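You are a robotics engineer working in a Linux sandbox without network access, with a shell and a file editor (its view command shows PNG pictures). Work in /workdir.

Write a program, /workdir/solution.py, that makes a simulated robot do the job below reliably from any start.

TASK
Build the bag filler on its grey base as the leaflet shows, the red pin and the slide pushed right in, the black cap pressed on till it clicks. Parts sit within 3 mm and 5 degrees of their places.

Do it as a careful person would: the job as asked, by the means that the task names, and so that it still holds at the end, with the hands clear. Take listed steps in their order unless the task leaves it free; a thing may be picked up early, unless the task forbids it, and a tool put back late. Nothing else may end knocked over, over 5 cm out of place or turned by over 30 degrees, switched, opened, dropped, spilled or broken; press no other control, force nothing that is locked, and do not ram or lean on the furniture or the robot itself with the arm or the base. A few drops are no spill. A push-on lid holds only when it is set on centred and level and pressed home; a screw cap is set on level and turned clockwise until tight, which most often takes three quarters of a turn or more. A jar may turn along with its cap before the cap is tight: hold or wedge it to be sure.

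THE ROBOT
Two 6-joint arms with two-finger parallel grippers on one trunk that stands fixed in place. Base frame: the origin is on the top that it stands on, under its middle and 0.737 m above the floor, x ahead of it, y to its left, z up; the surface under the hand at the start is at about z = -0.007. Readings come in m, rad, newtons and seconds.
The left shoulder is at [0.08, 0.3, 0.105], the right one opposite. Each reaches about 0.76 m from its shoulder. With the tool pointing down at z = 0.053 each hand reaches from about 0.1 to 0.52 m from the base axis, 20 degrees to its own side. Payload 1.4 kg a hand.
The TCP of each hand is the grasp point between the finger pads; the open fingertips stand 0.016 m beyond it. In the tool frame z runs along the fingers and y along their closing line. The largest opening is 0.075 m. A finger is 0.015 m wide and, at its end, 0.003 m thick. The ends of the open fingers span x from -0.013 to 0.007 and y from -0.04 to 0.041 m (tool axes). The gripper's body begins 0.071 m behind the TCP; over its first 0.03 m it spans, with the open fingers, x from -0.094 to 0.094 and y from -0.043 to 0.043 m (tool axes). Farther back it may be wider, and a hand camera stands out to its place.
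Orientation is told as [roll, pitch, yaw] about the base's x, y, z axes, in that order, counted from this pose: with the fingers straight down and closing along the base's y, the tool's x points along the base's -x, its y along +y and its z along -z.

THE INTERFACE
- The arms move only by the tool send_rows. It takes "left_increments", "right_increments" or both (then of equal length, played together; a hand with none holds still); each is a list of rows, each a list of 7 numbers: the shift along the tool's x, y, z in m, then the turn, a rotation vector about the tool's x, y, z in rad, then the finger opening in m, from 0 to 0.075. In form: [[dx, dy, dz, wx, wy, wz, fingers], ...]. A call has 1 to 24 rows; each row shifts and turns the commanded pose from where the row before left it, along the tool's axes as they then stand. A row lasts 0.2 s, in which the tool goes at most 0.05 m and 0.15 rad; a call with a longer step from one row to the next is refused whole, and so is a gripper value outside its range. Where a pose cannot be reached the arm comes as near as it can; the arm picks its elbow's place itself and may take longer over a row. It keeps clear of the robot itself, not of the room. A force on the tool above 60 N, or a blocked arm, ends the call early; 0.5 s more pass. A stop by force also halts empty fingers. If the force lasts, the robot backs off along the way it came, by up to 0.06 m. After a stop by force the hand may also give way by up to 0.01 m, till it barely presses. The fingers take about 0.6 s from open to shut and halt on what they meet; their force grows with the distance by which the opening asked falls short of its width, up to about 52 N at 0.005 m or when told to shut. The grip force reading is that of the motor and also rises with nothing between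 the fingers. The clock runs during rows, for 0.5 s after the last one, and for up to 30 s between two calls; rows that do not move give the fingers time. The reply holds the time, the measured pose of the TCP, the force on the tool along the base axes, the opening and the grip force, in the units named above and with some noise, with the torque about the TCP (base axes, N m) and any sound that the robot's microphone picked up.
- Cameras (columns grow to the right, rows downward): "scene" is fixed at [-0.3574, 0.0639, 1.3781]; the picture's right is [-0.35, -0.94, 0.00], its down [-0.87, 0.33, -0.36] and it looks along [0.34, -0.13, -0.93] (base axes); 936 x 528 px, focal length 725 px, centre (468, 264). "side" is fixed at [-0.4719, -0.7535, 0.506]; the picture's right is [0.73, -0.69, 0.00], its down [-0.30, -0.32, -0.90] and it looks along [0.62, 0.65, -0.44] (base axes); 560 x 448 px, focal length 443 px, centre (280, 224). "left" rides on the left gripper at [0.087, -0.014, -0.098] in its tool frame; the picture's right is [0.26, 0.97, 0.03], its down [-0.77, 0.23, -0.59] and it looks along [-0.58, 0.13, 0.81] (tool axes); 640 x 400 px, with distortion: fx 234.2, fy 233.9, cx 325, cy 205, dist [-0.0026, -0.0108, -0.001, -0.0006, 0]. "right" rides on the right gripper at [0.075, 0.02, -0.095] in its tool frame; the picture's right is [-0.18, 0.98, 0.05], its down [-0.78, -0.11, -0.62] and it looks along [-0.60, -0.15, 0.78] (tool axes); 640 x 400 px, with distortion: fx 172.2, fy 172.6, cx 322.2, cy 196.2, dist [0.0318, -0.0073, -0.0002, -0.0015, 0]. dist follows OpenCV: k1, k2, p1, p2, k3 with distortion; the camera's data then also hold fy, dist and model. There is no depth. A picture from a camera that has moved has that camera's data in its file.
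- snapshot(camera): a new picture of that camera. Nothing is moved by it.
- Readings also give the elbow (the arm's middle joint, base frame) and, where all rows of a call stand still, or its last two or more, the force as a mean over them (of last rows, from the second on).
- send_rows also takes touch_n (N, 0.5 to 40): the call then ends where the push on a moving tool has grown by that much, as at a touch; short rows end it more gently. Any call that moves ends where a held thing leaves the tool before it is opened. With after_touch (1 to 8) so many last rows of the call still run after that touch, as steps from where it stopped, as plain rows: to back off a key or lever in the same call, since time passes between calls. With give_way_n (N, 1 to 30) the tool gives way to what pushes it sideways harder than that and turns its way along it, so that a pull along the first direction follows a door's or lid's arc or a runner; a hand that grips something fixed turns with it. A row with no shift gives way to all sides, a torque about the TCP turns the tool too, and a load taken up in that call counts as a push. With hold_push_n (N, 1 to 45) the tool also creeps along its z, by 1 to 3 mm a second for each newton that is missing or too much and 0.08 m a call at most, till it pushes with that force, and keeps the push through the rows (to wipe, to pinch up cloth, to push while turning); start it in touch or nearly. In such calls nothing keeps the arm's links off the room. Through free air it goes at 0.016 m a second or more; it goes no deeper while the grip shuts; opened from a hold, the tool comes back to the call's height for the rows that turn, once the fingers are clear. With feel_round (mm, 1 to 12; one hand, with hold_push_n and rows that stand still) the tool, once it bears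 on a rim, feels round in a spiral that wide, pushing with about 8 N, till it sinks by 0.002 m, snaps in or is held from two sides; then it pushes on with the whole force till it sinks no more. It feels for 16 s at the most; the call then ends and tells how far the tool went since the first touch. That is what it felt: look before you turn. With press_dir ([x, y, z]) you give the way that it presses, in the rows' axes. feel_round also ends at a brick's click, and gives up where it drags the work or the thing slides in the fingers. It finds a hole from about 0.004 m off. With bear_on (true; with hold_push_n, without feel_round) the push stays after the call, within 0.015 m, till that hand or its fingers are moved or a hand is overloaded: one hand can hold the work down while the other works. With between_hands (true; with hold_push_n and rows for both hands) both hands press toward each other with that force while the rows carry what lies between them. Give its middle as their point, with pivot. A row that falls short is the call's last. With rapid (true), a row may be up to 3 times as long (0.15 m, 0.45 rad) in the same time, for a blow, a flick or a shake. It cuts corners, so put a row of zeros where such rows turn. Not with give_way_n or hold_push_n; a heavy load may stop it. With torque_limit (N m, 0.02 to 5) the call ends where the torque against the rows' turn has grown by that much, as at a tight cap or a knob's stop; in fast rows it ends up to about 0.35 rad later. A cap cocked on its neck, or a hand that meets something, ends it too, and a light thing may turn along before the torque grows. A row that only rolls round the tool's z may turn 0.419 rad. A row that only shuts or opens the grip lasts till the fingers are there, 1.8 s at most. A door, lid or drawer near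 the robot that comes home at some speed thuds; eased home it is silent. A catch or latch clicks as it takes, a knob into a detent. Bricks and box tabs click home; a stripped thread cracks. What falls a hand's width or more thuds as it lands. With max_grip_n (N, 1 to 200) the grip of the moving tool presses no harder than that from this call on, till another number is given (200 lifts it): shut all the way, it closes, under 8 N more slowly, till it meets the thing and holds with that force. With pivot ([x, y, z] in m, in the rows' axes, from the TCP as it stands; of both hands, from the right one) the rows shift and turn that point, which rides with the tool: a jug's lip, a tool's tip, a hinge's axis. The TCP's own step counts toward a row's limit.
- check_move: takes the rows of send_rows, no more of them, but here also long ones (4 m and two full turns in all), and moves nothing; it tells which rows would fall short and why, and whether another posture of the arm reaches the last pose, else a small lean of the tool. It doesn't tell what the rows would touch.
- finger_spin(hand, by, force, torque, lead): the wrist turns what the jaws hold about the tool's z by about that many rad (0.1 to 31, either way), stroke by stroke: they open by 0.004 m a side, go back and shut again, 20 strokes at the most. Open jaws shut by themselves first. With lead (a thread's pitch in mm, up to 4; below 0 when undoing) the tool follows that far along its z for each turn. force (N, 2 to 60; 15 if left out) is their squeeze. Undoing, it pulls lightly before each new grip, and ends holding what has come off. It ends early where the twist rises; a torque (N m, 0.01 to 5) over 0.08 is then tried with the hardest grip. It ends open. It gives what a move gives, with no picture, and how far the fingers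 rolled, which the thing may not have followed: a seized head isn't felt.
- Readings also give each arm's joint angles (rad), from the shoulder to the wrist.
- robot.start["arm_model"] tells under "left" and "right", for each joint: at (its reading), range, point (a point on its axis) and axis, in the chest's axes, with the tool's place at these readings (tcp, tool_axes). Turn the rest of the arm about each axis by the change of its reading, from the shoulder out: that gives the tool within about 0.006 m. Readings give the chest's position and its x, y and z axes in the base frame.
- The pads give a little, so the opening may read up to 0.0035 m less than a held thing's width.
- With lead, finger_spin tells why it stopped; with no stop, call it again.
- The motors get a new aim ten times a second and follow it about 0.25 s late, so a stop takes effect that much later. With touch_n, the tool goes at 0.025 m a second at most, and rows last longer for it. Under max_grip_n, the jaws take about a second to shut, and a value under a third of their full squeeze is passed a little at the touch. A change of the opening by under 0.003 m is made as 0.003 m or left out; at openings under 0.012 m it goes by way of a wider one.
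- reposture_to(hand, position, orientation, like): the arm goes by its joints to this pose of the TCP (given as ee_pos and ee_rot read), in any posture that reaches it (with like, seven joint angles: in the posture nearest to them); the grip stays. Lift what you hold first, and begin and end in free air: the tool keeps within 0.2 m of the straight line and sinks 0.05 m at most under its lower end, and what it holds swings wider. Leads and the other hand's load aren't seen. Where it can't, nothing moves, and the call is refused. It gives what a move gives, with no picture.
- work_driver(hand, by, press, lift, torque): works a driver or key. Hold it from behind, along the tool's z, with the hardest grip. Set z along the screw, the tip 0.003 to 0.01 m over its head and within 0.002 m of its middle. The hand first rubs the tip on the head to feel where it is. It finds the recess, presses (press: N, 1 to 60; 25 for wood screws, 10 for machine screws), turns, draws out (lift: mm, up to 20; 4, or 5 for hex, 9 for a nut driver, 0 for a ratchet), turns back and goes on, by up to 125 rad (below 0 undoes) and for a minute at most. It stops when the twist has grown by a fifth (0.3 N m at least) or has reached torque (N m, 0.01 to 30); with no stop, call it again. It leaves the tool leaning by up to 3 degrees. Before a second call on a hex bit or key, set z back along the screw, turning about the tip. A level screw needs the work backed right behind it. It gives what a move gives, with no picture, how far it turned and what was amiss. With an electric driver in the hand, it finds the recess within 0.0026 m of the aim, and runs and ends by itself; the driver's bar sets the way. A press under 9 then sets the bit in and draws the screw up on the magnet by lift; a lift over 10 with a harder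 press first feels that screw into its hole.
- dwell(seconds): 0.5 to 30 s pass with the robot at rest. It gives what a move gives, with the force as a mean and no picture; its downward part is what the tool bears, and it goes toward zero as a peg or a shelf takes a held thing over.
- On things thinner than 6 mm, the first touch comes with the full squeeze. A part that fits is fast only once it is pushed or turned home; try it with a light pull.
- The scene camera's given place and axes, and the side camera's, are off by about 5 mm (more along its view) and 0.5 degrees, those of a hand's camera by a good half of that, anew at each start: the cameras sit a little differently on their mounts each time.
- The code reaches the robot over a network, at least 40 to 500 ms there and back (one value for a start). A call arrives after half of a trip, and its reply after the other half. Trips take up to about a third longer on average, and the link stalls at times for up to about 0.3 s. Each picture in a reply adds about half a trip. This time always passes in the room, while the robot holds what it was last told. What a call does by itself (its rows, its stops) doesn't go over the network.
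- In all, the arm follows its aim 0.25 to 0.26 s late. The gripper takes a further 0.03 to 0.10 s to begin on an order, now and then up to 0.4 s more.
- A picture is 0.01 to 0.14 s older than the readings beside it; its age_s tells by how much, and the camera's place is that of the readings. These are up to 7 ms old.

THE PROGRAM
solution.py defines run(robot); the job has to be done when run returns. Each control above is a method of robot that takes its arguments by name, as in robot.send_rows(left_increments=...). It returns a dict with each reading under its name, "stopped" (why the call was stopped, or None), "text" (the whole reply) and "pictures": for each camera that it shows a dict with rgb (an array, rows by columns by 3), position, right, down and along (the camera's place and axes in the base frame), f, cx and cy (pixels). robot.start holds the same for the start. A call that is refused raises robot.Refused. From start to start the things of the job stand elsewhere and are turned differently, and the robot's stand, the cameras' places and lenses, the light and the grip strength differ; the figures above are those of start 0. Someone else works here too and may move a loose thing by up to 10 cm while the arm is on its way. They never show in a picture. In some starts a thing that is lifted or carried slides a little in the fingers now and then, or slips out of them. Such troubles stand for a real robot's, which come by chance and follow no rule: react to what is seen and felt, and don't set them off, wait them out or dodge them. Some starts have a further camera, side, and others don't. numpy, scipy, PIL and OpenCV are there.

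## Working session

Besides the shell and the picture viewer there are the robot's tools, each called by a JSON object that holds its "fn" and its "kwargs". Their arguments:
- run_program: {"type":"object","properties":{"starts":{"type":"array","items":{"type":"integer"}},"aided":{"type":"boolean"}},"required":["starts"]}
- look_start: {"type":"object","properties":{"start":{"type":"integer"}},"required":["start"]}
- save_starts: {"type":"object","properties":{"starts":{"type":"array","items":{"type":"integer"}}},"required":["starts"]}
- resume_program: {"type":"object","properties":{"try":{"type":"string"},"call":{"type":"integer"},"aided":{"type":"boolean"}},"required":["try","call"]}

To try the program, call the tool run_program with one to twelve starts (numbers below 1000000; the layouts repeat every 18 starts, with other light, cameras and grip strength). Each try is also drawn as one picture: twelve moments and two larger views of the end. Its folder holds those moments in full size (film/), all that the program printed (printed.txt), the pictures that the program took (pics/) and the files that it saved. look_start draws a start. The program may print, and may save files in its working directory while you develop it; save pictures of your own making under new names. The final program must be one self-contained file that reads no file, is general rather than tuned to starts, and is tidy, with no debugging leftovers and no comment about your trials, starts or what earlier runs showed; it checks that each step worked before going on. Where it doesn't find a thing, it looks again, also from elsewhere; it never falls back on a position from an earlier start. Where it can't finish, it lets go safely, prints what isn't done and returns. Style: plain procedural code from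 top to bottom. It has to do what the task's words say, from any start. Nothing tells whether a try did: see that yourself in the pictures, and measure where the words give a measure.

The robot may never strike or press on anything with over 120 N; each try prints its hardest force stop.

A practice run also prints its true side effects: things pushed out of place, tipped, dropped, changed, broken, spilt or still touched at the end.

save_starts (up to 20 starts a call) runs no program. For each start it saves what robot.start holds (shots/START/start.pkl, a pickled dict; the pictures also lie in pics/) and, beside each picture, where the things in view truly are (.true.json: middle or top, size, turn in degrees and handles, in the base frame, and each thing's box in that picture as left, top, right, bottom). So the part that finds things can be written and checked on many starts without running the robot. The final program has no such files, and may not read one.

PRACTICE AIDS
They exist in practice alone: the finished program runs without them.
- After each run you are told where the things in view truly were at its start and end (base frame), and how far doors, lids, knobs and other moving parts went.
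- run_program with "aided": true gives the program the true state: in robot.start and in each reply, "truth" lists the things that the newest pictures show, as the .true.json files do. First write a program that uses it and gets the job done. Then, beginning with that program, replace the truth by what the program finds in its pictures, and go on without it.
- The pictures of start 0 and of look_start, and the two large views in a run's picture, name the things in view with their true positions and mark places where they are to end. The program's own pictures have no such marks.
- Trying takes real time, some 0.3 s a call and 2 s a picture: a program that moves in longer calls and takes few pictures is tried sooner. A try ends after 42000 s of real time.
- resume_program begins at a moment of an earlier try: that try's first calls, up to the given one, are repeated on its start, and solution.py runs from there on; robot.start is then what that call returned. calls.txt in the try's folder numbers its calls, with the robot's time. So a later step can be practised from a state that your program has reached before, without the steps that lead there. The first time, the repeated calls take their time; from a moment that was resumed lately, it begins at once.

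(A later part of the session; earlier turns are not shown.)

```bash
cd /workdir/dev; ls; wc -l p*.py; cat order.txt
```

```text
ba.pkl
ba.py
base0.py
build.py
calls.py
ed.py
err.py
fake0.py
find.txt
fing.py
harness.py
kin0.py
lib.py
m1.py
m2.py
m3.py
m4.py
m5.py
order.txt
p0_head.py
p10_find.py
p11_steps.py
p1_solids.py
p2_parts.py
p3_arm.py
p3a_cam.py
p4_world.py
p5_fit.py
p6_room.py
p7_move.py
p8_look.py
p9_grips.py
rect.py
refit.py
shapes_par.py
sheet.py
t.py
t_edge.py
t_ekf.py
t_find.py
t_plan.py
views0.py
x.npy
   10 p0_head.py
  196 p10_find.py
  287 p11_steps.py
  191 p1_solids.py
   82 p2_parts.py
   60 p3_arm.py
   46 p3a_cam.py
  148 p4_world.py
  152 p5_fit.py
  120 p6_room.py
  163 p7_move.py
   79 p8_look.py
  166 p9_grips.py
 1700 total
p0_head p1_solids p2_parts p3_arm p3a_cam p4_world p5_fit p6_room p7_move p8_look p9_grips p10_find p11_steps
```

```bash
cd /workdir/dev; cat p0_head.py p1_solids.py p2_parts.py
```

```text
"""Builds the bag filler: dish, column, pin, head, cap, spout, slide, cover, hopper and lid, in the leaflet's order."""
import cv2
import numpy as np
from scipy.sparse.csgraph import dijkstra
from scipy.spatial import ConvexHull, cKDTree
from scipy.spatial.transform import Rotation

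MM = 0.001


# ---------------------------------------------------------------- poses

def turn(axis, angle):
    """Pose that turns about the x, y or z axis (0, 1, 2); many angles give many poses."""
    return pose_of(Rotation.from_rotvec(np.multiply.outer(angle, np.eye(3)[axis])).as_matrix())


def shift(x, y=None, z=None):
    return pose_of(np.eye(3), x if y is None else (x, y, z))


def pose_of(axes, origin=(0, 0, 0)):
    pose = np.tile(np.eye(4), np.broadcast_shapes(np.shape(axes)[:-2], np.shape(origin)[:-1]) + (1, 1))
    pose[..., :3, :3], pose[..., :3, 3] = axes, origin
    return pose


def inv(pose):
    return np.linalg.inv(pose)


def apply(pose, points):
    """Points in outer axes; for many poses, a list of points for each."""
    if pose.ndim > 2:
        return points @ np.swapaxes(pose[..., :3, :3], -1, -2) + pose[..., None, :3, 3]
    return np.asarray(points) @ pose[:3, :3].T + pose[:3, 3]


def unit(vectors):
    return vectors / np.maximum(np.linalg.norm(vectors, axis=-1, keepdims=True), 1e-12)


def nudged(pose, step):
    """The pose shifted by step[:3] and turned about its own origin by step[3:], in outer axes."""
    return pose_of(Rotation.from_rotvec(step[..., 3:]).as_matrix() @ pose[..., :3, :3], pose[..., :3, 3] + step[..., :3])


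def between(pose, other):
    """The step that nudges pose into other."""
    turned = Rotation.from_matrix(other[..., :3, :3] @ np.swapaxes(pose[..., :3, :3], -1, -2))
    return np.concatenate([other[..., :3, 3] - pose[..., :3, 3], turned.as_rotvec()], -1)


# ---------------------------------------------------------------- solids

def box(x0, x1, y0, y1, z0, z1):
    return np.array([[x, y, z] for x in (x0, x1) for y in (y0, y1) for z in (z0, z1)], float)


def frame(x, y, inner_x, inner_y, wall, z0, z1):
    """Four walls round an opening with the given half widths."""
    a, b = inner_x + wall, inner_y + wall
    return [box(x - a, x - inner_x, y - b, y + b, z0, z1), box(x + inner_x, x + a, y - b, y + b, z0, z1),
            box(x - a, x + a, y - b, y - inner_y, z0, z1), box(x - a, x + a, y + inner_y, y + b, z0, z1)]


def ring(centre, radius, axis=2, spacing=2.0, start=0.0, end=2 * np.pi):
    """Points and tangents along a circle."""
    count = int(max(10 * (end - start) / (2 * np.pi), radius * (end - start) / spacing) + 1.37)
    angle = start + (end - start) * (np.arange(count) + 0.5) / count
    u, v = np.eye(3)[(axis + 1) % 3], np.eye(3)[(axis + 2) % 3]
    cos, sin = np.cos(angle)[:, None], np.sin(angle)[:, None]
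    return np.add(centre, radius * (cos * u + sin * v)), cos * v - sin * u


def line(a, b, spacing=2.0):
    """Points and tangents along a straight edge."""
    a, b = np.asarray(a, float), np.asarray(b, float)
    count = int(np.linalg.norm(b - a) / spacing + 0.87) or 1
    return a + (b - a) * ((np.arange(count) + 0.5) / count)[:, None], np.tile(unit(b - a), (count, 1))


def thinned(points, spacing):
    return points[np.unique(np.round(points / spacing), axis=0, return_index=True)[1]]


def solid(blocks=(), turned=(), marks=(), spacing=2.0, plain=False):
    """A body of convex blocks (corner lists) and turned pieces (x, y, outline of radius and height).

    Sizes are given in mm. Marks are further visible edges with the way they face; plain blocks show no edges."""
    planes, edges = [], []
    for corners in blocks:
        faces = np.unique(ConvexHull(corners).equations.round(9), axis=0)
        planes.append(faces)
        on = np.abs(corners @ faces[:, :3].T + faces[:, 3]) < 1e-4
        edges += [line(corners[i], corners[j], spacing) for j in range(len(corners)) for i in range(j)
                  if (on[i] & on[j]).sum() > 1]
    cones = []
    for x, y, outline in turned:
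        for (r0, z0), (r1, z1) in zip(outline, outline[1:] + outline[:1]):
            if r0 > 0:
                edges.append(ring((x, y, z0), r0, 2, spacing))
            if r0 > 0 or r1 > 0:
                cones.append((x, y, r0, z0, r1, z1 + 1e-3 * (z1 == z0)))
    most = max([len(p) for p in planes] + [1])
    body = {"planes": np.array([np.resize(p, (most, 4)) for p in planes]).reshape(-1, most, 4) * [1, 1, 1, MM],
            "cones": np.array(cones).reshape(-1, 6) * MM, "spacing": spacing * MM,
            "turned": [(np.array([x, y]) * MM, np.array(outline) * MM) for x, y, outline in turned]}
    points, tangents, outward = np.zeros((3, 0, 3))
    if not plain:
        points, tangents = np.vstack([e[0] for e in edges]) * MM, np.vstack([e[1] for e in edges])
        u = unit(np.cross(tangents, [0.31, 0.53, 0.79]))
        angle = np.arange(24)[:, None, None] * np.pi / 12
        around = np.cos(angle) * u + np.sin(angle) * np.cross(tangents, u)
        free = distance(body, (points + 0.3 * MM * around).reshape(-1, 3)).reshape(24, -1) > 0
        keep = (np.abs(free.sum(0) - 12) > 1) & (free.sum(0) > 2)
        keep[[max(pair) for pair in cKDTree(points).query_pairs(0.3 * MM)]] = False
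        points, tangents, outward = points[keep], tangents[keep], unit((around * free[..., None]).sum(0))[keep]
    body["points"] = np.vstack([points] + [m[0] * MM for m, _ in marks])
    body["tangents"] = np.vstack([tangents] + [m[1] for m, _ in marks])
    body["outward"] = np.vstack([outward] + [np.broadcast_to(facing, m[0].shape) for m, facing in marks])
    hull = [c for c in blocks] + [ring((x, y, z), r, 2, r / 3 + 1)[0] for x, y, outline in turned for r, z in outline]
    body["corners"] = np.vstack(hull) * MM
    body["skin"] = thinned(np.vstack(list(blocks) + [e[0] for e in edges]), 4 * spacing) * MM
    body["middle"] = (body["corners"].min(0) + body["corners"].max(0)) / 2
    body["radius"] = np.linalg.norm(body["corners"] - body["middle"], axis=1).max()
    scattered = np.random.default_rng(0).uniform(body["corners"].min(0), body["corners"].max(0), (20000, 3))
    body["inside"] = scattered[distance(body, scattered) < 0]
    return body


def distance(body, points):
    """Signed distance of points from the body, a little too small near the corners of blocks."""
    result = np.full(len(points), np.inf)
    for planes in body["planes"]:
        height = planes[:, :3] @ points.T + planes[:, 3:]
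        result = np.minimum(result, height.max(0))
    for centre, outline in body["turned"]:
        r, z = np.linalg.norm(points[:, :2] - centre, axis=1), points[:, 2]
        nearest, inside = np.full(len(points), np.inf), np.zeros(len(points), bool)
        for (r0, z0), (r1, z1) in zip(outline, np.roll(outline, -1, 0)):
            if r0 > 0 or r1 > 0:
                t = np.clip(((r - r0) * (r1 - r0) + (z - z0) * (z1 - z0)) / ((r1 - r0) ** 2 + (z1 - z0) ** 2), 0, 1)
                nearest = np.minimum(nearest, np.hypot(r - r0 - t * (r1 - r0), z - z0 - t * (z1 - z0)))
                if z0 != z1:
                    inside ^= ((z0 > z) != (z1 > z)) & (r < r0 + (z - z0) * (r1 - r0) / (z1 - z0))
        result = np.minimum(result, np.where(inside, -nearest, nearest))
    return result


def first_hit(body, eye, rays):
    """How far along each ray from the eye the body begins, in lengths of that ray; inf where it is missed."""
    result = np.full(len(rays), np.inf)
    along = rays @ (body["middle"] - eye)
    near = np.sum((body["middle"] - eye) ** 2) - along ** 2 / np.sum(rays ** 2, 1) < body["radius"] ** 2 * 1.05
    rays, hit = rays[near], result[near]
    with np.errstate(divide="ignore", invalid="ignore"):
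        if len(body["planes"]):
            rate = body["planes"][..., :3] @ rays.T + 1e-15
            t = -(body["planes"] @ np.r_[eye, 1])[..., None] / rate
            enter, leave = np.where(rate < 0, t, 0).max(1), np.where(rate > 0, t, np.inf).min(1)
            hit = np.where(enter < leave, enter, np.inf).min(0)
        if len(body["cones"]):
            x, y, r0, z0, r1, z1 = body["cones"].T[..., None]
            slope = (r1 - r0) / (z1 - z0)
            r, dr = r0 + slope * (eye[2] - z0), slope * rays[:, 2]
            a = rays[:, 0] ** 2 + rays[:, 1] ** 2 - dr ** 2
            b = (eye[0] - x) * rays[:, 0] + (eye[1] - y) * rays[:, 1] - r * dr
            root = np.sqrt(b ** 2 - a * ((eye[0] - x) ** 2 + (eye[1] - y) ** 2 - r ** 2))
            for t in ((-b - root) / a, (-b + root) / a):
                z = eye[2] + t * rays[:, 2]
                hit = np.minimum(hit, np.where((t > 0) & ((z - z0) * (z - z1) <= 0), t, np.inf).min(0))
    result[near] = hit
    return result


def all_edges(body, eye):
    """Points, tangents and outward directions of the sharp edges and of the round outlines seen from the eye."""
    points, tangents, outward = [body["points"]], [body["tangents"]], [body["outward"]]
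    for x, y, r0, z0, r1, z1 in body["cones"]:
        normal = unit(np.array([z1 - z0, r0 - r1]))
        if normal[0] > 0.05:
            cos = (normal[0] * r0 + normal[1] * (z0 - eye[2])) / (normal[0] * np.hypot(eye[0] - x, eye[1] - y) + 1e-9)
            for side in (-1, 1) if abs(cos) < 1 else ():
                angle = np.arctan2(eye[1] - y, eye[0] - x) + side * np.arccos(cos)
                c, s = np.cos(angle), np.sin(angle)
                p, t = line((x + r0 * c, y + r0 * s, z0), (x + r1 * c, y + r1 * s, z1), body["spacing"])
                points.append(p)
                tangents.append(t)
                outward.append(np.tile([normal[0] * c, normal[0] * s, normal[1]], (len(p), 1)))
    return np.vstack(points), np.vstack(tangents), np.vstack(outward)


def unhidden(eye, points, things):
    """Which of the points the eye sees past the things, a list of (body, pose)."""
    seen = np.ones(len(points), bool)
    for body, pose in things:
        seen[seen] = first_hit(body, apply(inv(pose), eye), (points[seen] - eye) @ pose[:3, :3]) > 1
    return seen


# ---------------------------------------------------------------- the things, in mm, each in its own frame

UP, DOWN = np.array([0.0, 0, 1]), np.array([0.0, 0, -1])


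DISH_QUARTER = [np.array([(0, 0, 0), (41, 0, 0), (41, 20, 0), (37, 24, 0), (0, 24, 0),
                          (0, 0, 4), (44.6, 0, 4), (44.6, 21.5, 4), (38.5, 27.6, 4), (0, 27.6, 4)])] + [
    np.array([(x - inner * (x > 0), y - inner * (y > 0), z) for x, y in ends for inner in (0, 1) for z in (4, 19.9)])
    for ends in (((0, 27.6), (38.5, 27.6)), ((38.5, 27.6), (44.6, 21.5)), ((44.6, 21.5), (44.6, 0)))]


def dish_edges(height, inset, facing):
    """The dish's rounded outline at one height; it faces outward where no other way is given."""
    radius, edges = 9.7 - inset, []
    for quarter, (x, y) in enumerate(((1, 1), (-1, 1), (-1, -1), (1, -1))):
        edges.append(ring((35.3 * x, 18.3 * y, height), radius, 2, 2, quarter * np.pi / 2, (quarter + 1) * np.pi / 2))
    for s in (-1, 1):
        edges.append(line((35.3 * s, (inset - 28) * s, height), (-35.3 * s, (inset - 28) * s, height))[:2])
        edges.append(line(((45 - inset) * s, 18.3 * s, height), ((45 - inset) * s, -18.3 * s, height))[:2])
    return [(edge, unit(edge[0] * [1, 2, 0]) if facing is None else facing) for edge in edges]


def finger(side):
    """A finger, with its inner face at y = 0."""
    blade = [(-6, 0, 16), (6.5, 0, 16), (-6, 2.5, 16), (6.5, 2.5, 16), (-45, 0, -34), (6.7, 0, -14), (6.7, 7.5, -14),
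             (-29, 7.5, -14), (6.7, 0, -34), (6.7, 15, -34), (-45, 13, -34)]
    root = [(-45, 0, -34), (6.7, 0, -34), (6.7, 15, -34), (-45, 13, -34), (7, 22.5, -51), (7, 28, -62), (7, 3, -62),
            (-70, 0, -62), (-70, 26, -62), (-60, 0, -52)]
    edges = [((-5.4, 0, 16), (-45.6, 1.3, -33.6)), ((6.5, 1.6, 16), (6.7, 7.1, -14)),
             ((6.7, 7.1, -14), (7.1, 22.2, -51.2)), ((7.1, 22.2, -51.2), (1.2, 28.1, -61)),
             ((-5.4, 0, 16), (6.5, 1.6, 16))] + [((1.2, 28.1, -61), (6.5, 5.1, -63.2))] * (side < 0)
    flip = np.array([1, side, 1])
    return solid([blade * flip, root * flip], plain=True,
                 marks=[(line(a * flip, b * flip, 2.5), (20, 0, -20)) for a, b in edges])


SHEET = [(-210, -96, 0), (210, -96, 0), (210, 52, 263), (-210, 52, 263)]
BODY = {
    "base": solid([box(-84.5, 84.5, -81.5, 81.5, 0.8, 11.2)] + frame(-55, 35, 10.3, 10.3, 5.5, 12, 60)
                  + frame(20, -42, 46, 29, 3, 12, 15.3), spacing=3,
                  marks=[(ring((-55, 35 + 15.8 * s, 34), 3.6, 1), (0, s, 0)) for s in (-1, 1)]),
    "dish": solid([slab * s for s in ((1, 1, 1), (-1, 1, 1), (1, -1, 1), (-1, -1, 1)) for slab in DISH_QUARTER],
                  plain=True, marks=dish_edges(20, 0.3, UP) + dish_edges(1.7, 1.7, None)),
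    "column": solid([box(-10, 10, -10, 10, 0, 158), box(-15, 15, -15, 15, 100.6, 107.2)],
                    [(0, 0, [(0, 158), (5, 158), (5, 168), (0, 168)])],
                    marks=[(ring((0, 10 * s, 22), 3.6, 1), (0, s, 0)) for s in (-1, 1)]),
    "pin": solid(turned=[(0, 0, [(0, 0), (9, 0), (9, 15.3), (2.8, 15.3), (2.8, 50), (1, 54), (0, 54)])], spacing=1.5),
    "head": solid(frame(0, 0, 10.2, 10.2, 5.2, 22.2, 60)
                  + [box(15.4, 42.6, -9, 9, 22.2, 50), box(42.6, 108, -45, 47, 22.2, 31.8),
                     box(42.6, 50.3, -45, 47, 31.8, 52.5), box(100.3, 108, -45, 47, 31.8, 52.5),
                     box(63, 87.6, -45, -38.5, 0, 22.2), box(63, 87.6, -57, -45, 0, 7)],
                  [(75.3, -77.2, [(17.8, 0), (26, 0), (26, 7), (17.8, 7)])]
                  + [(75.3 + x, 0, [(0, 52.5), (2.3, 52.5), (2.3, 62), (0, 64)]) for x in (-28.8, 28.8)], spacing=2.5),
    "cap": solid(turned=[(0, 0, [(0, 0), (14, 0), (14, 12), (11.6, 14), (0, 14)])], spacing=1.5),
    "spout": solid(turned=[(0, 0, [(14, 0), (16, 0), (16, 34), (27, 34), (27, 54), (24, 54), (24, 44.3), (14, 34.5)])]),
    "slide": solid([box(-24.2, 24.2, -45.6, 69, 0, 20.4), box(-29, 29, -57, -45.6, 0, 20.4),
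                    box(-13.3, 13.3, -56.6, -45.6, 20.4, 42)],
                   marks=[(ring((0, 0, 20.4), 17.6), UP), (ring((0, 0, 0), 17.6), DOWN)]),
    "cover": solid([box(-36, 36, -30, 30, 0, 5.1)], [(0, 0, [(21.5, 5.1), (23.6, 5.1), (23.6, 22), (21.5, 22)])],
                   marks=[(ring((x, 0, 5.1), radius), UP) for x, radius in ((0, 18.9), (-28.7, 2.8), (28.7, 2.8))]),
    "hopper": solid(turned=[(0, 0, [(18.4, 0), (20.2, 0), (20.2, 23.5), (48, 58), (48, 84), (45.3, 84), (45.3, 59.6), (18.4, 24.2)])],
                    spacing=3),
    "lid": solid(turned=[(0, 0, [(0, 0), (42, 0), (42, 6.3), (49, 6.3), (49, 9.5), (9.5, 10), (9.9, 28), (0, 28)])],
                 spacing=2.5),
    "board": solid([box(-110, 110, -140, 140, 0, 8), box(-54, 56, -21, 39, 8, 30), box(-82, -60, -108, -78, 8, 22)]
                   + frame(-71, 103, 10.8, 10.8, 7.2, 8, 30), spacing=6),
    "leaflet": solid([np.array([(x, y, z) for x in (-210, 210) for y, z in ((-96, 0), (52, 263), (96, 0))], float)],
                     marks=[(line(a, b, 5), (0, -9, 4)) for a, b in zip(SHEET, SHEET[1:] + SHEET[:1])], plain=True, spacing=10),
}
WEIGHT = {"column": 2.5, "head": 8.0, "slide": 1.3, "cover": 0.6, "hopper": 0.8, "dish": 0.6}
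FINGER = {side: finger(side) for side in (-1, 1)}
PALM = solid([box(-96, 8, -50, 50, -92, -62), box(-77, -11, -33, 33, -200, -92)], plain=True, spacing=10)
CAMERA = solid([box(-20, 20, -20, 20, -25, 15)], plain=True, spacing=10)
ARM_LINKS = [solid([box(*sides)], plain=True, spacing=10) for sides in (
    (-40, 55, -42, 42, -110, 35), (-35, 35, -44, 44, -30, 295), (-40, 275, -35, 35, 20, 95), (-30, 105, -35, 35, -35, 75))]
STAND = [(solid(blocks, turned, plain=True, spacing=20), np.eye(4)) for blocks, turned in (
    ([], [(0, 0, [(0, -10), (54, -10), (54, 50), (42, 55), (42, 115), (0, 115)])]),
    ([np.vstack([box(-28, 18, -22, 22, 100, 101), box(-180, -128, -22, 22, 540, 541)])], []),
    ([box(-170, -55, -60, 60, 600, 715), box(-180, -128, -22, 22, 540, 600)], []),
    ([box(18, 102, 190, 410, -10, 4)], []), ([box(18, 102, -410, -190, -10, 4)], []))]
```

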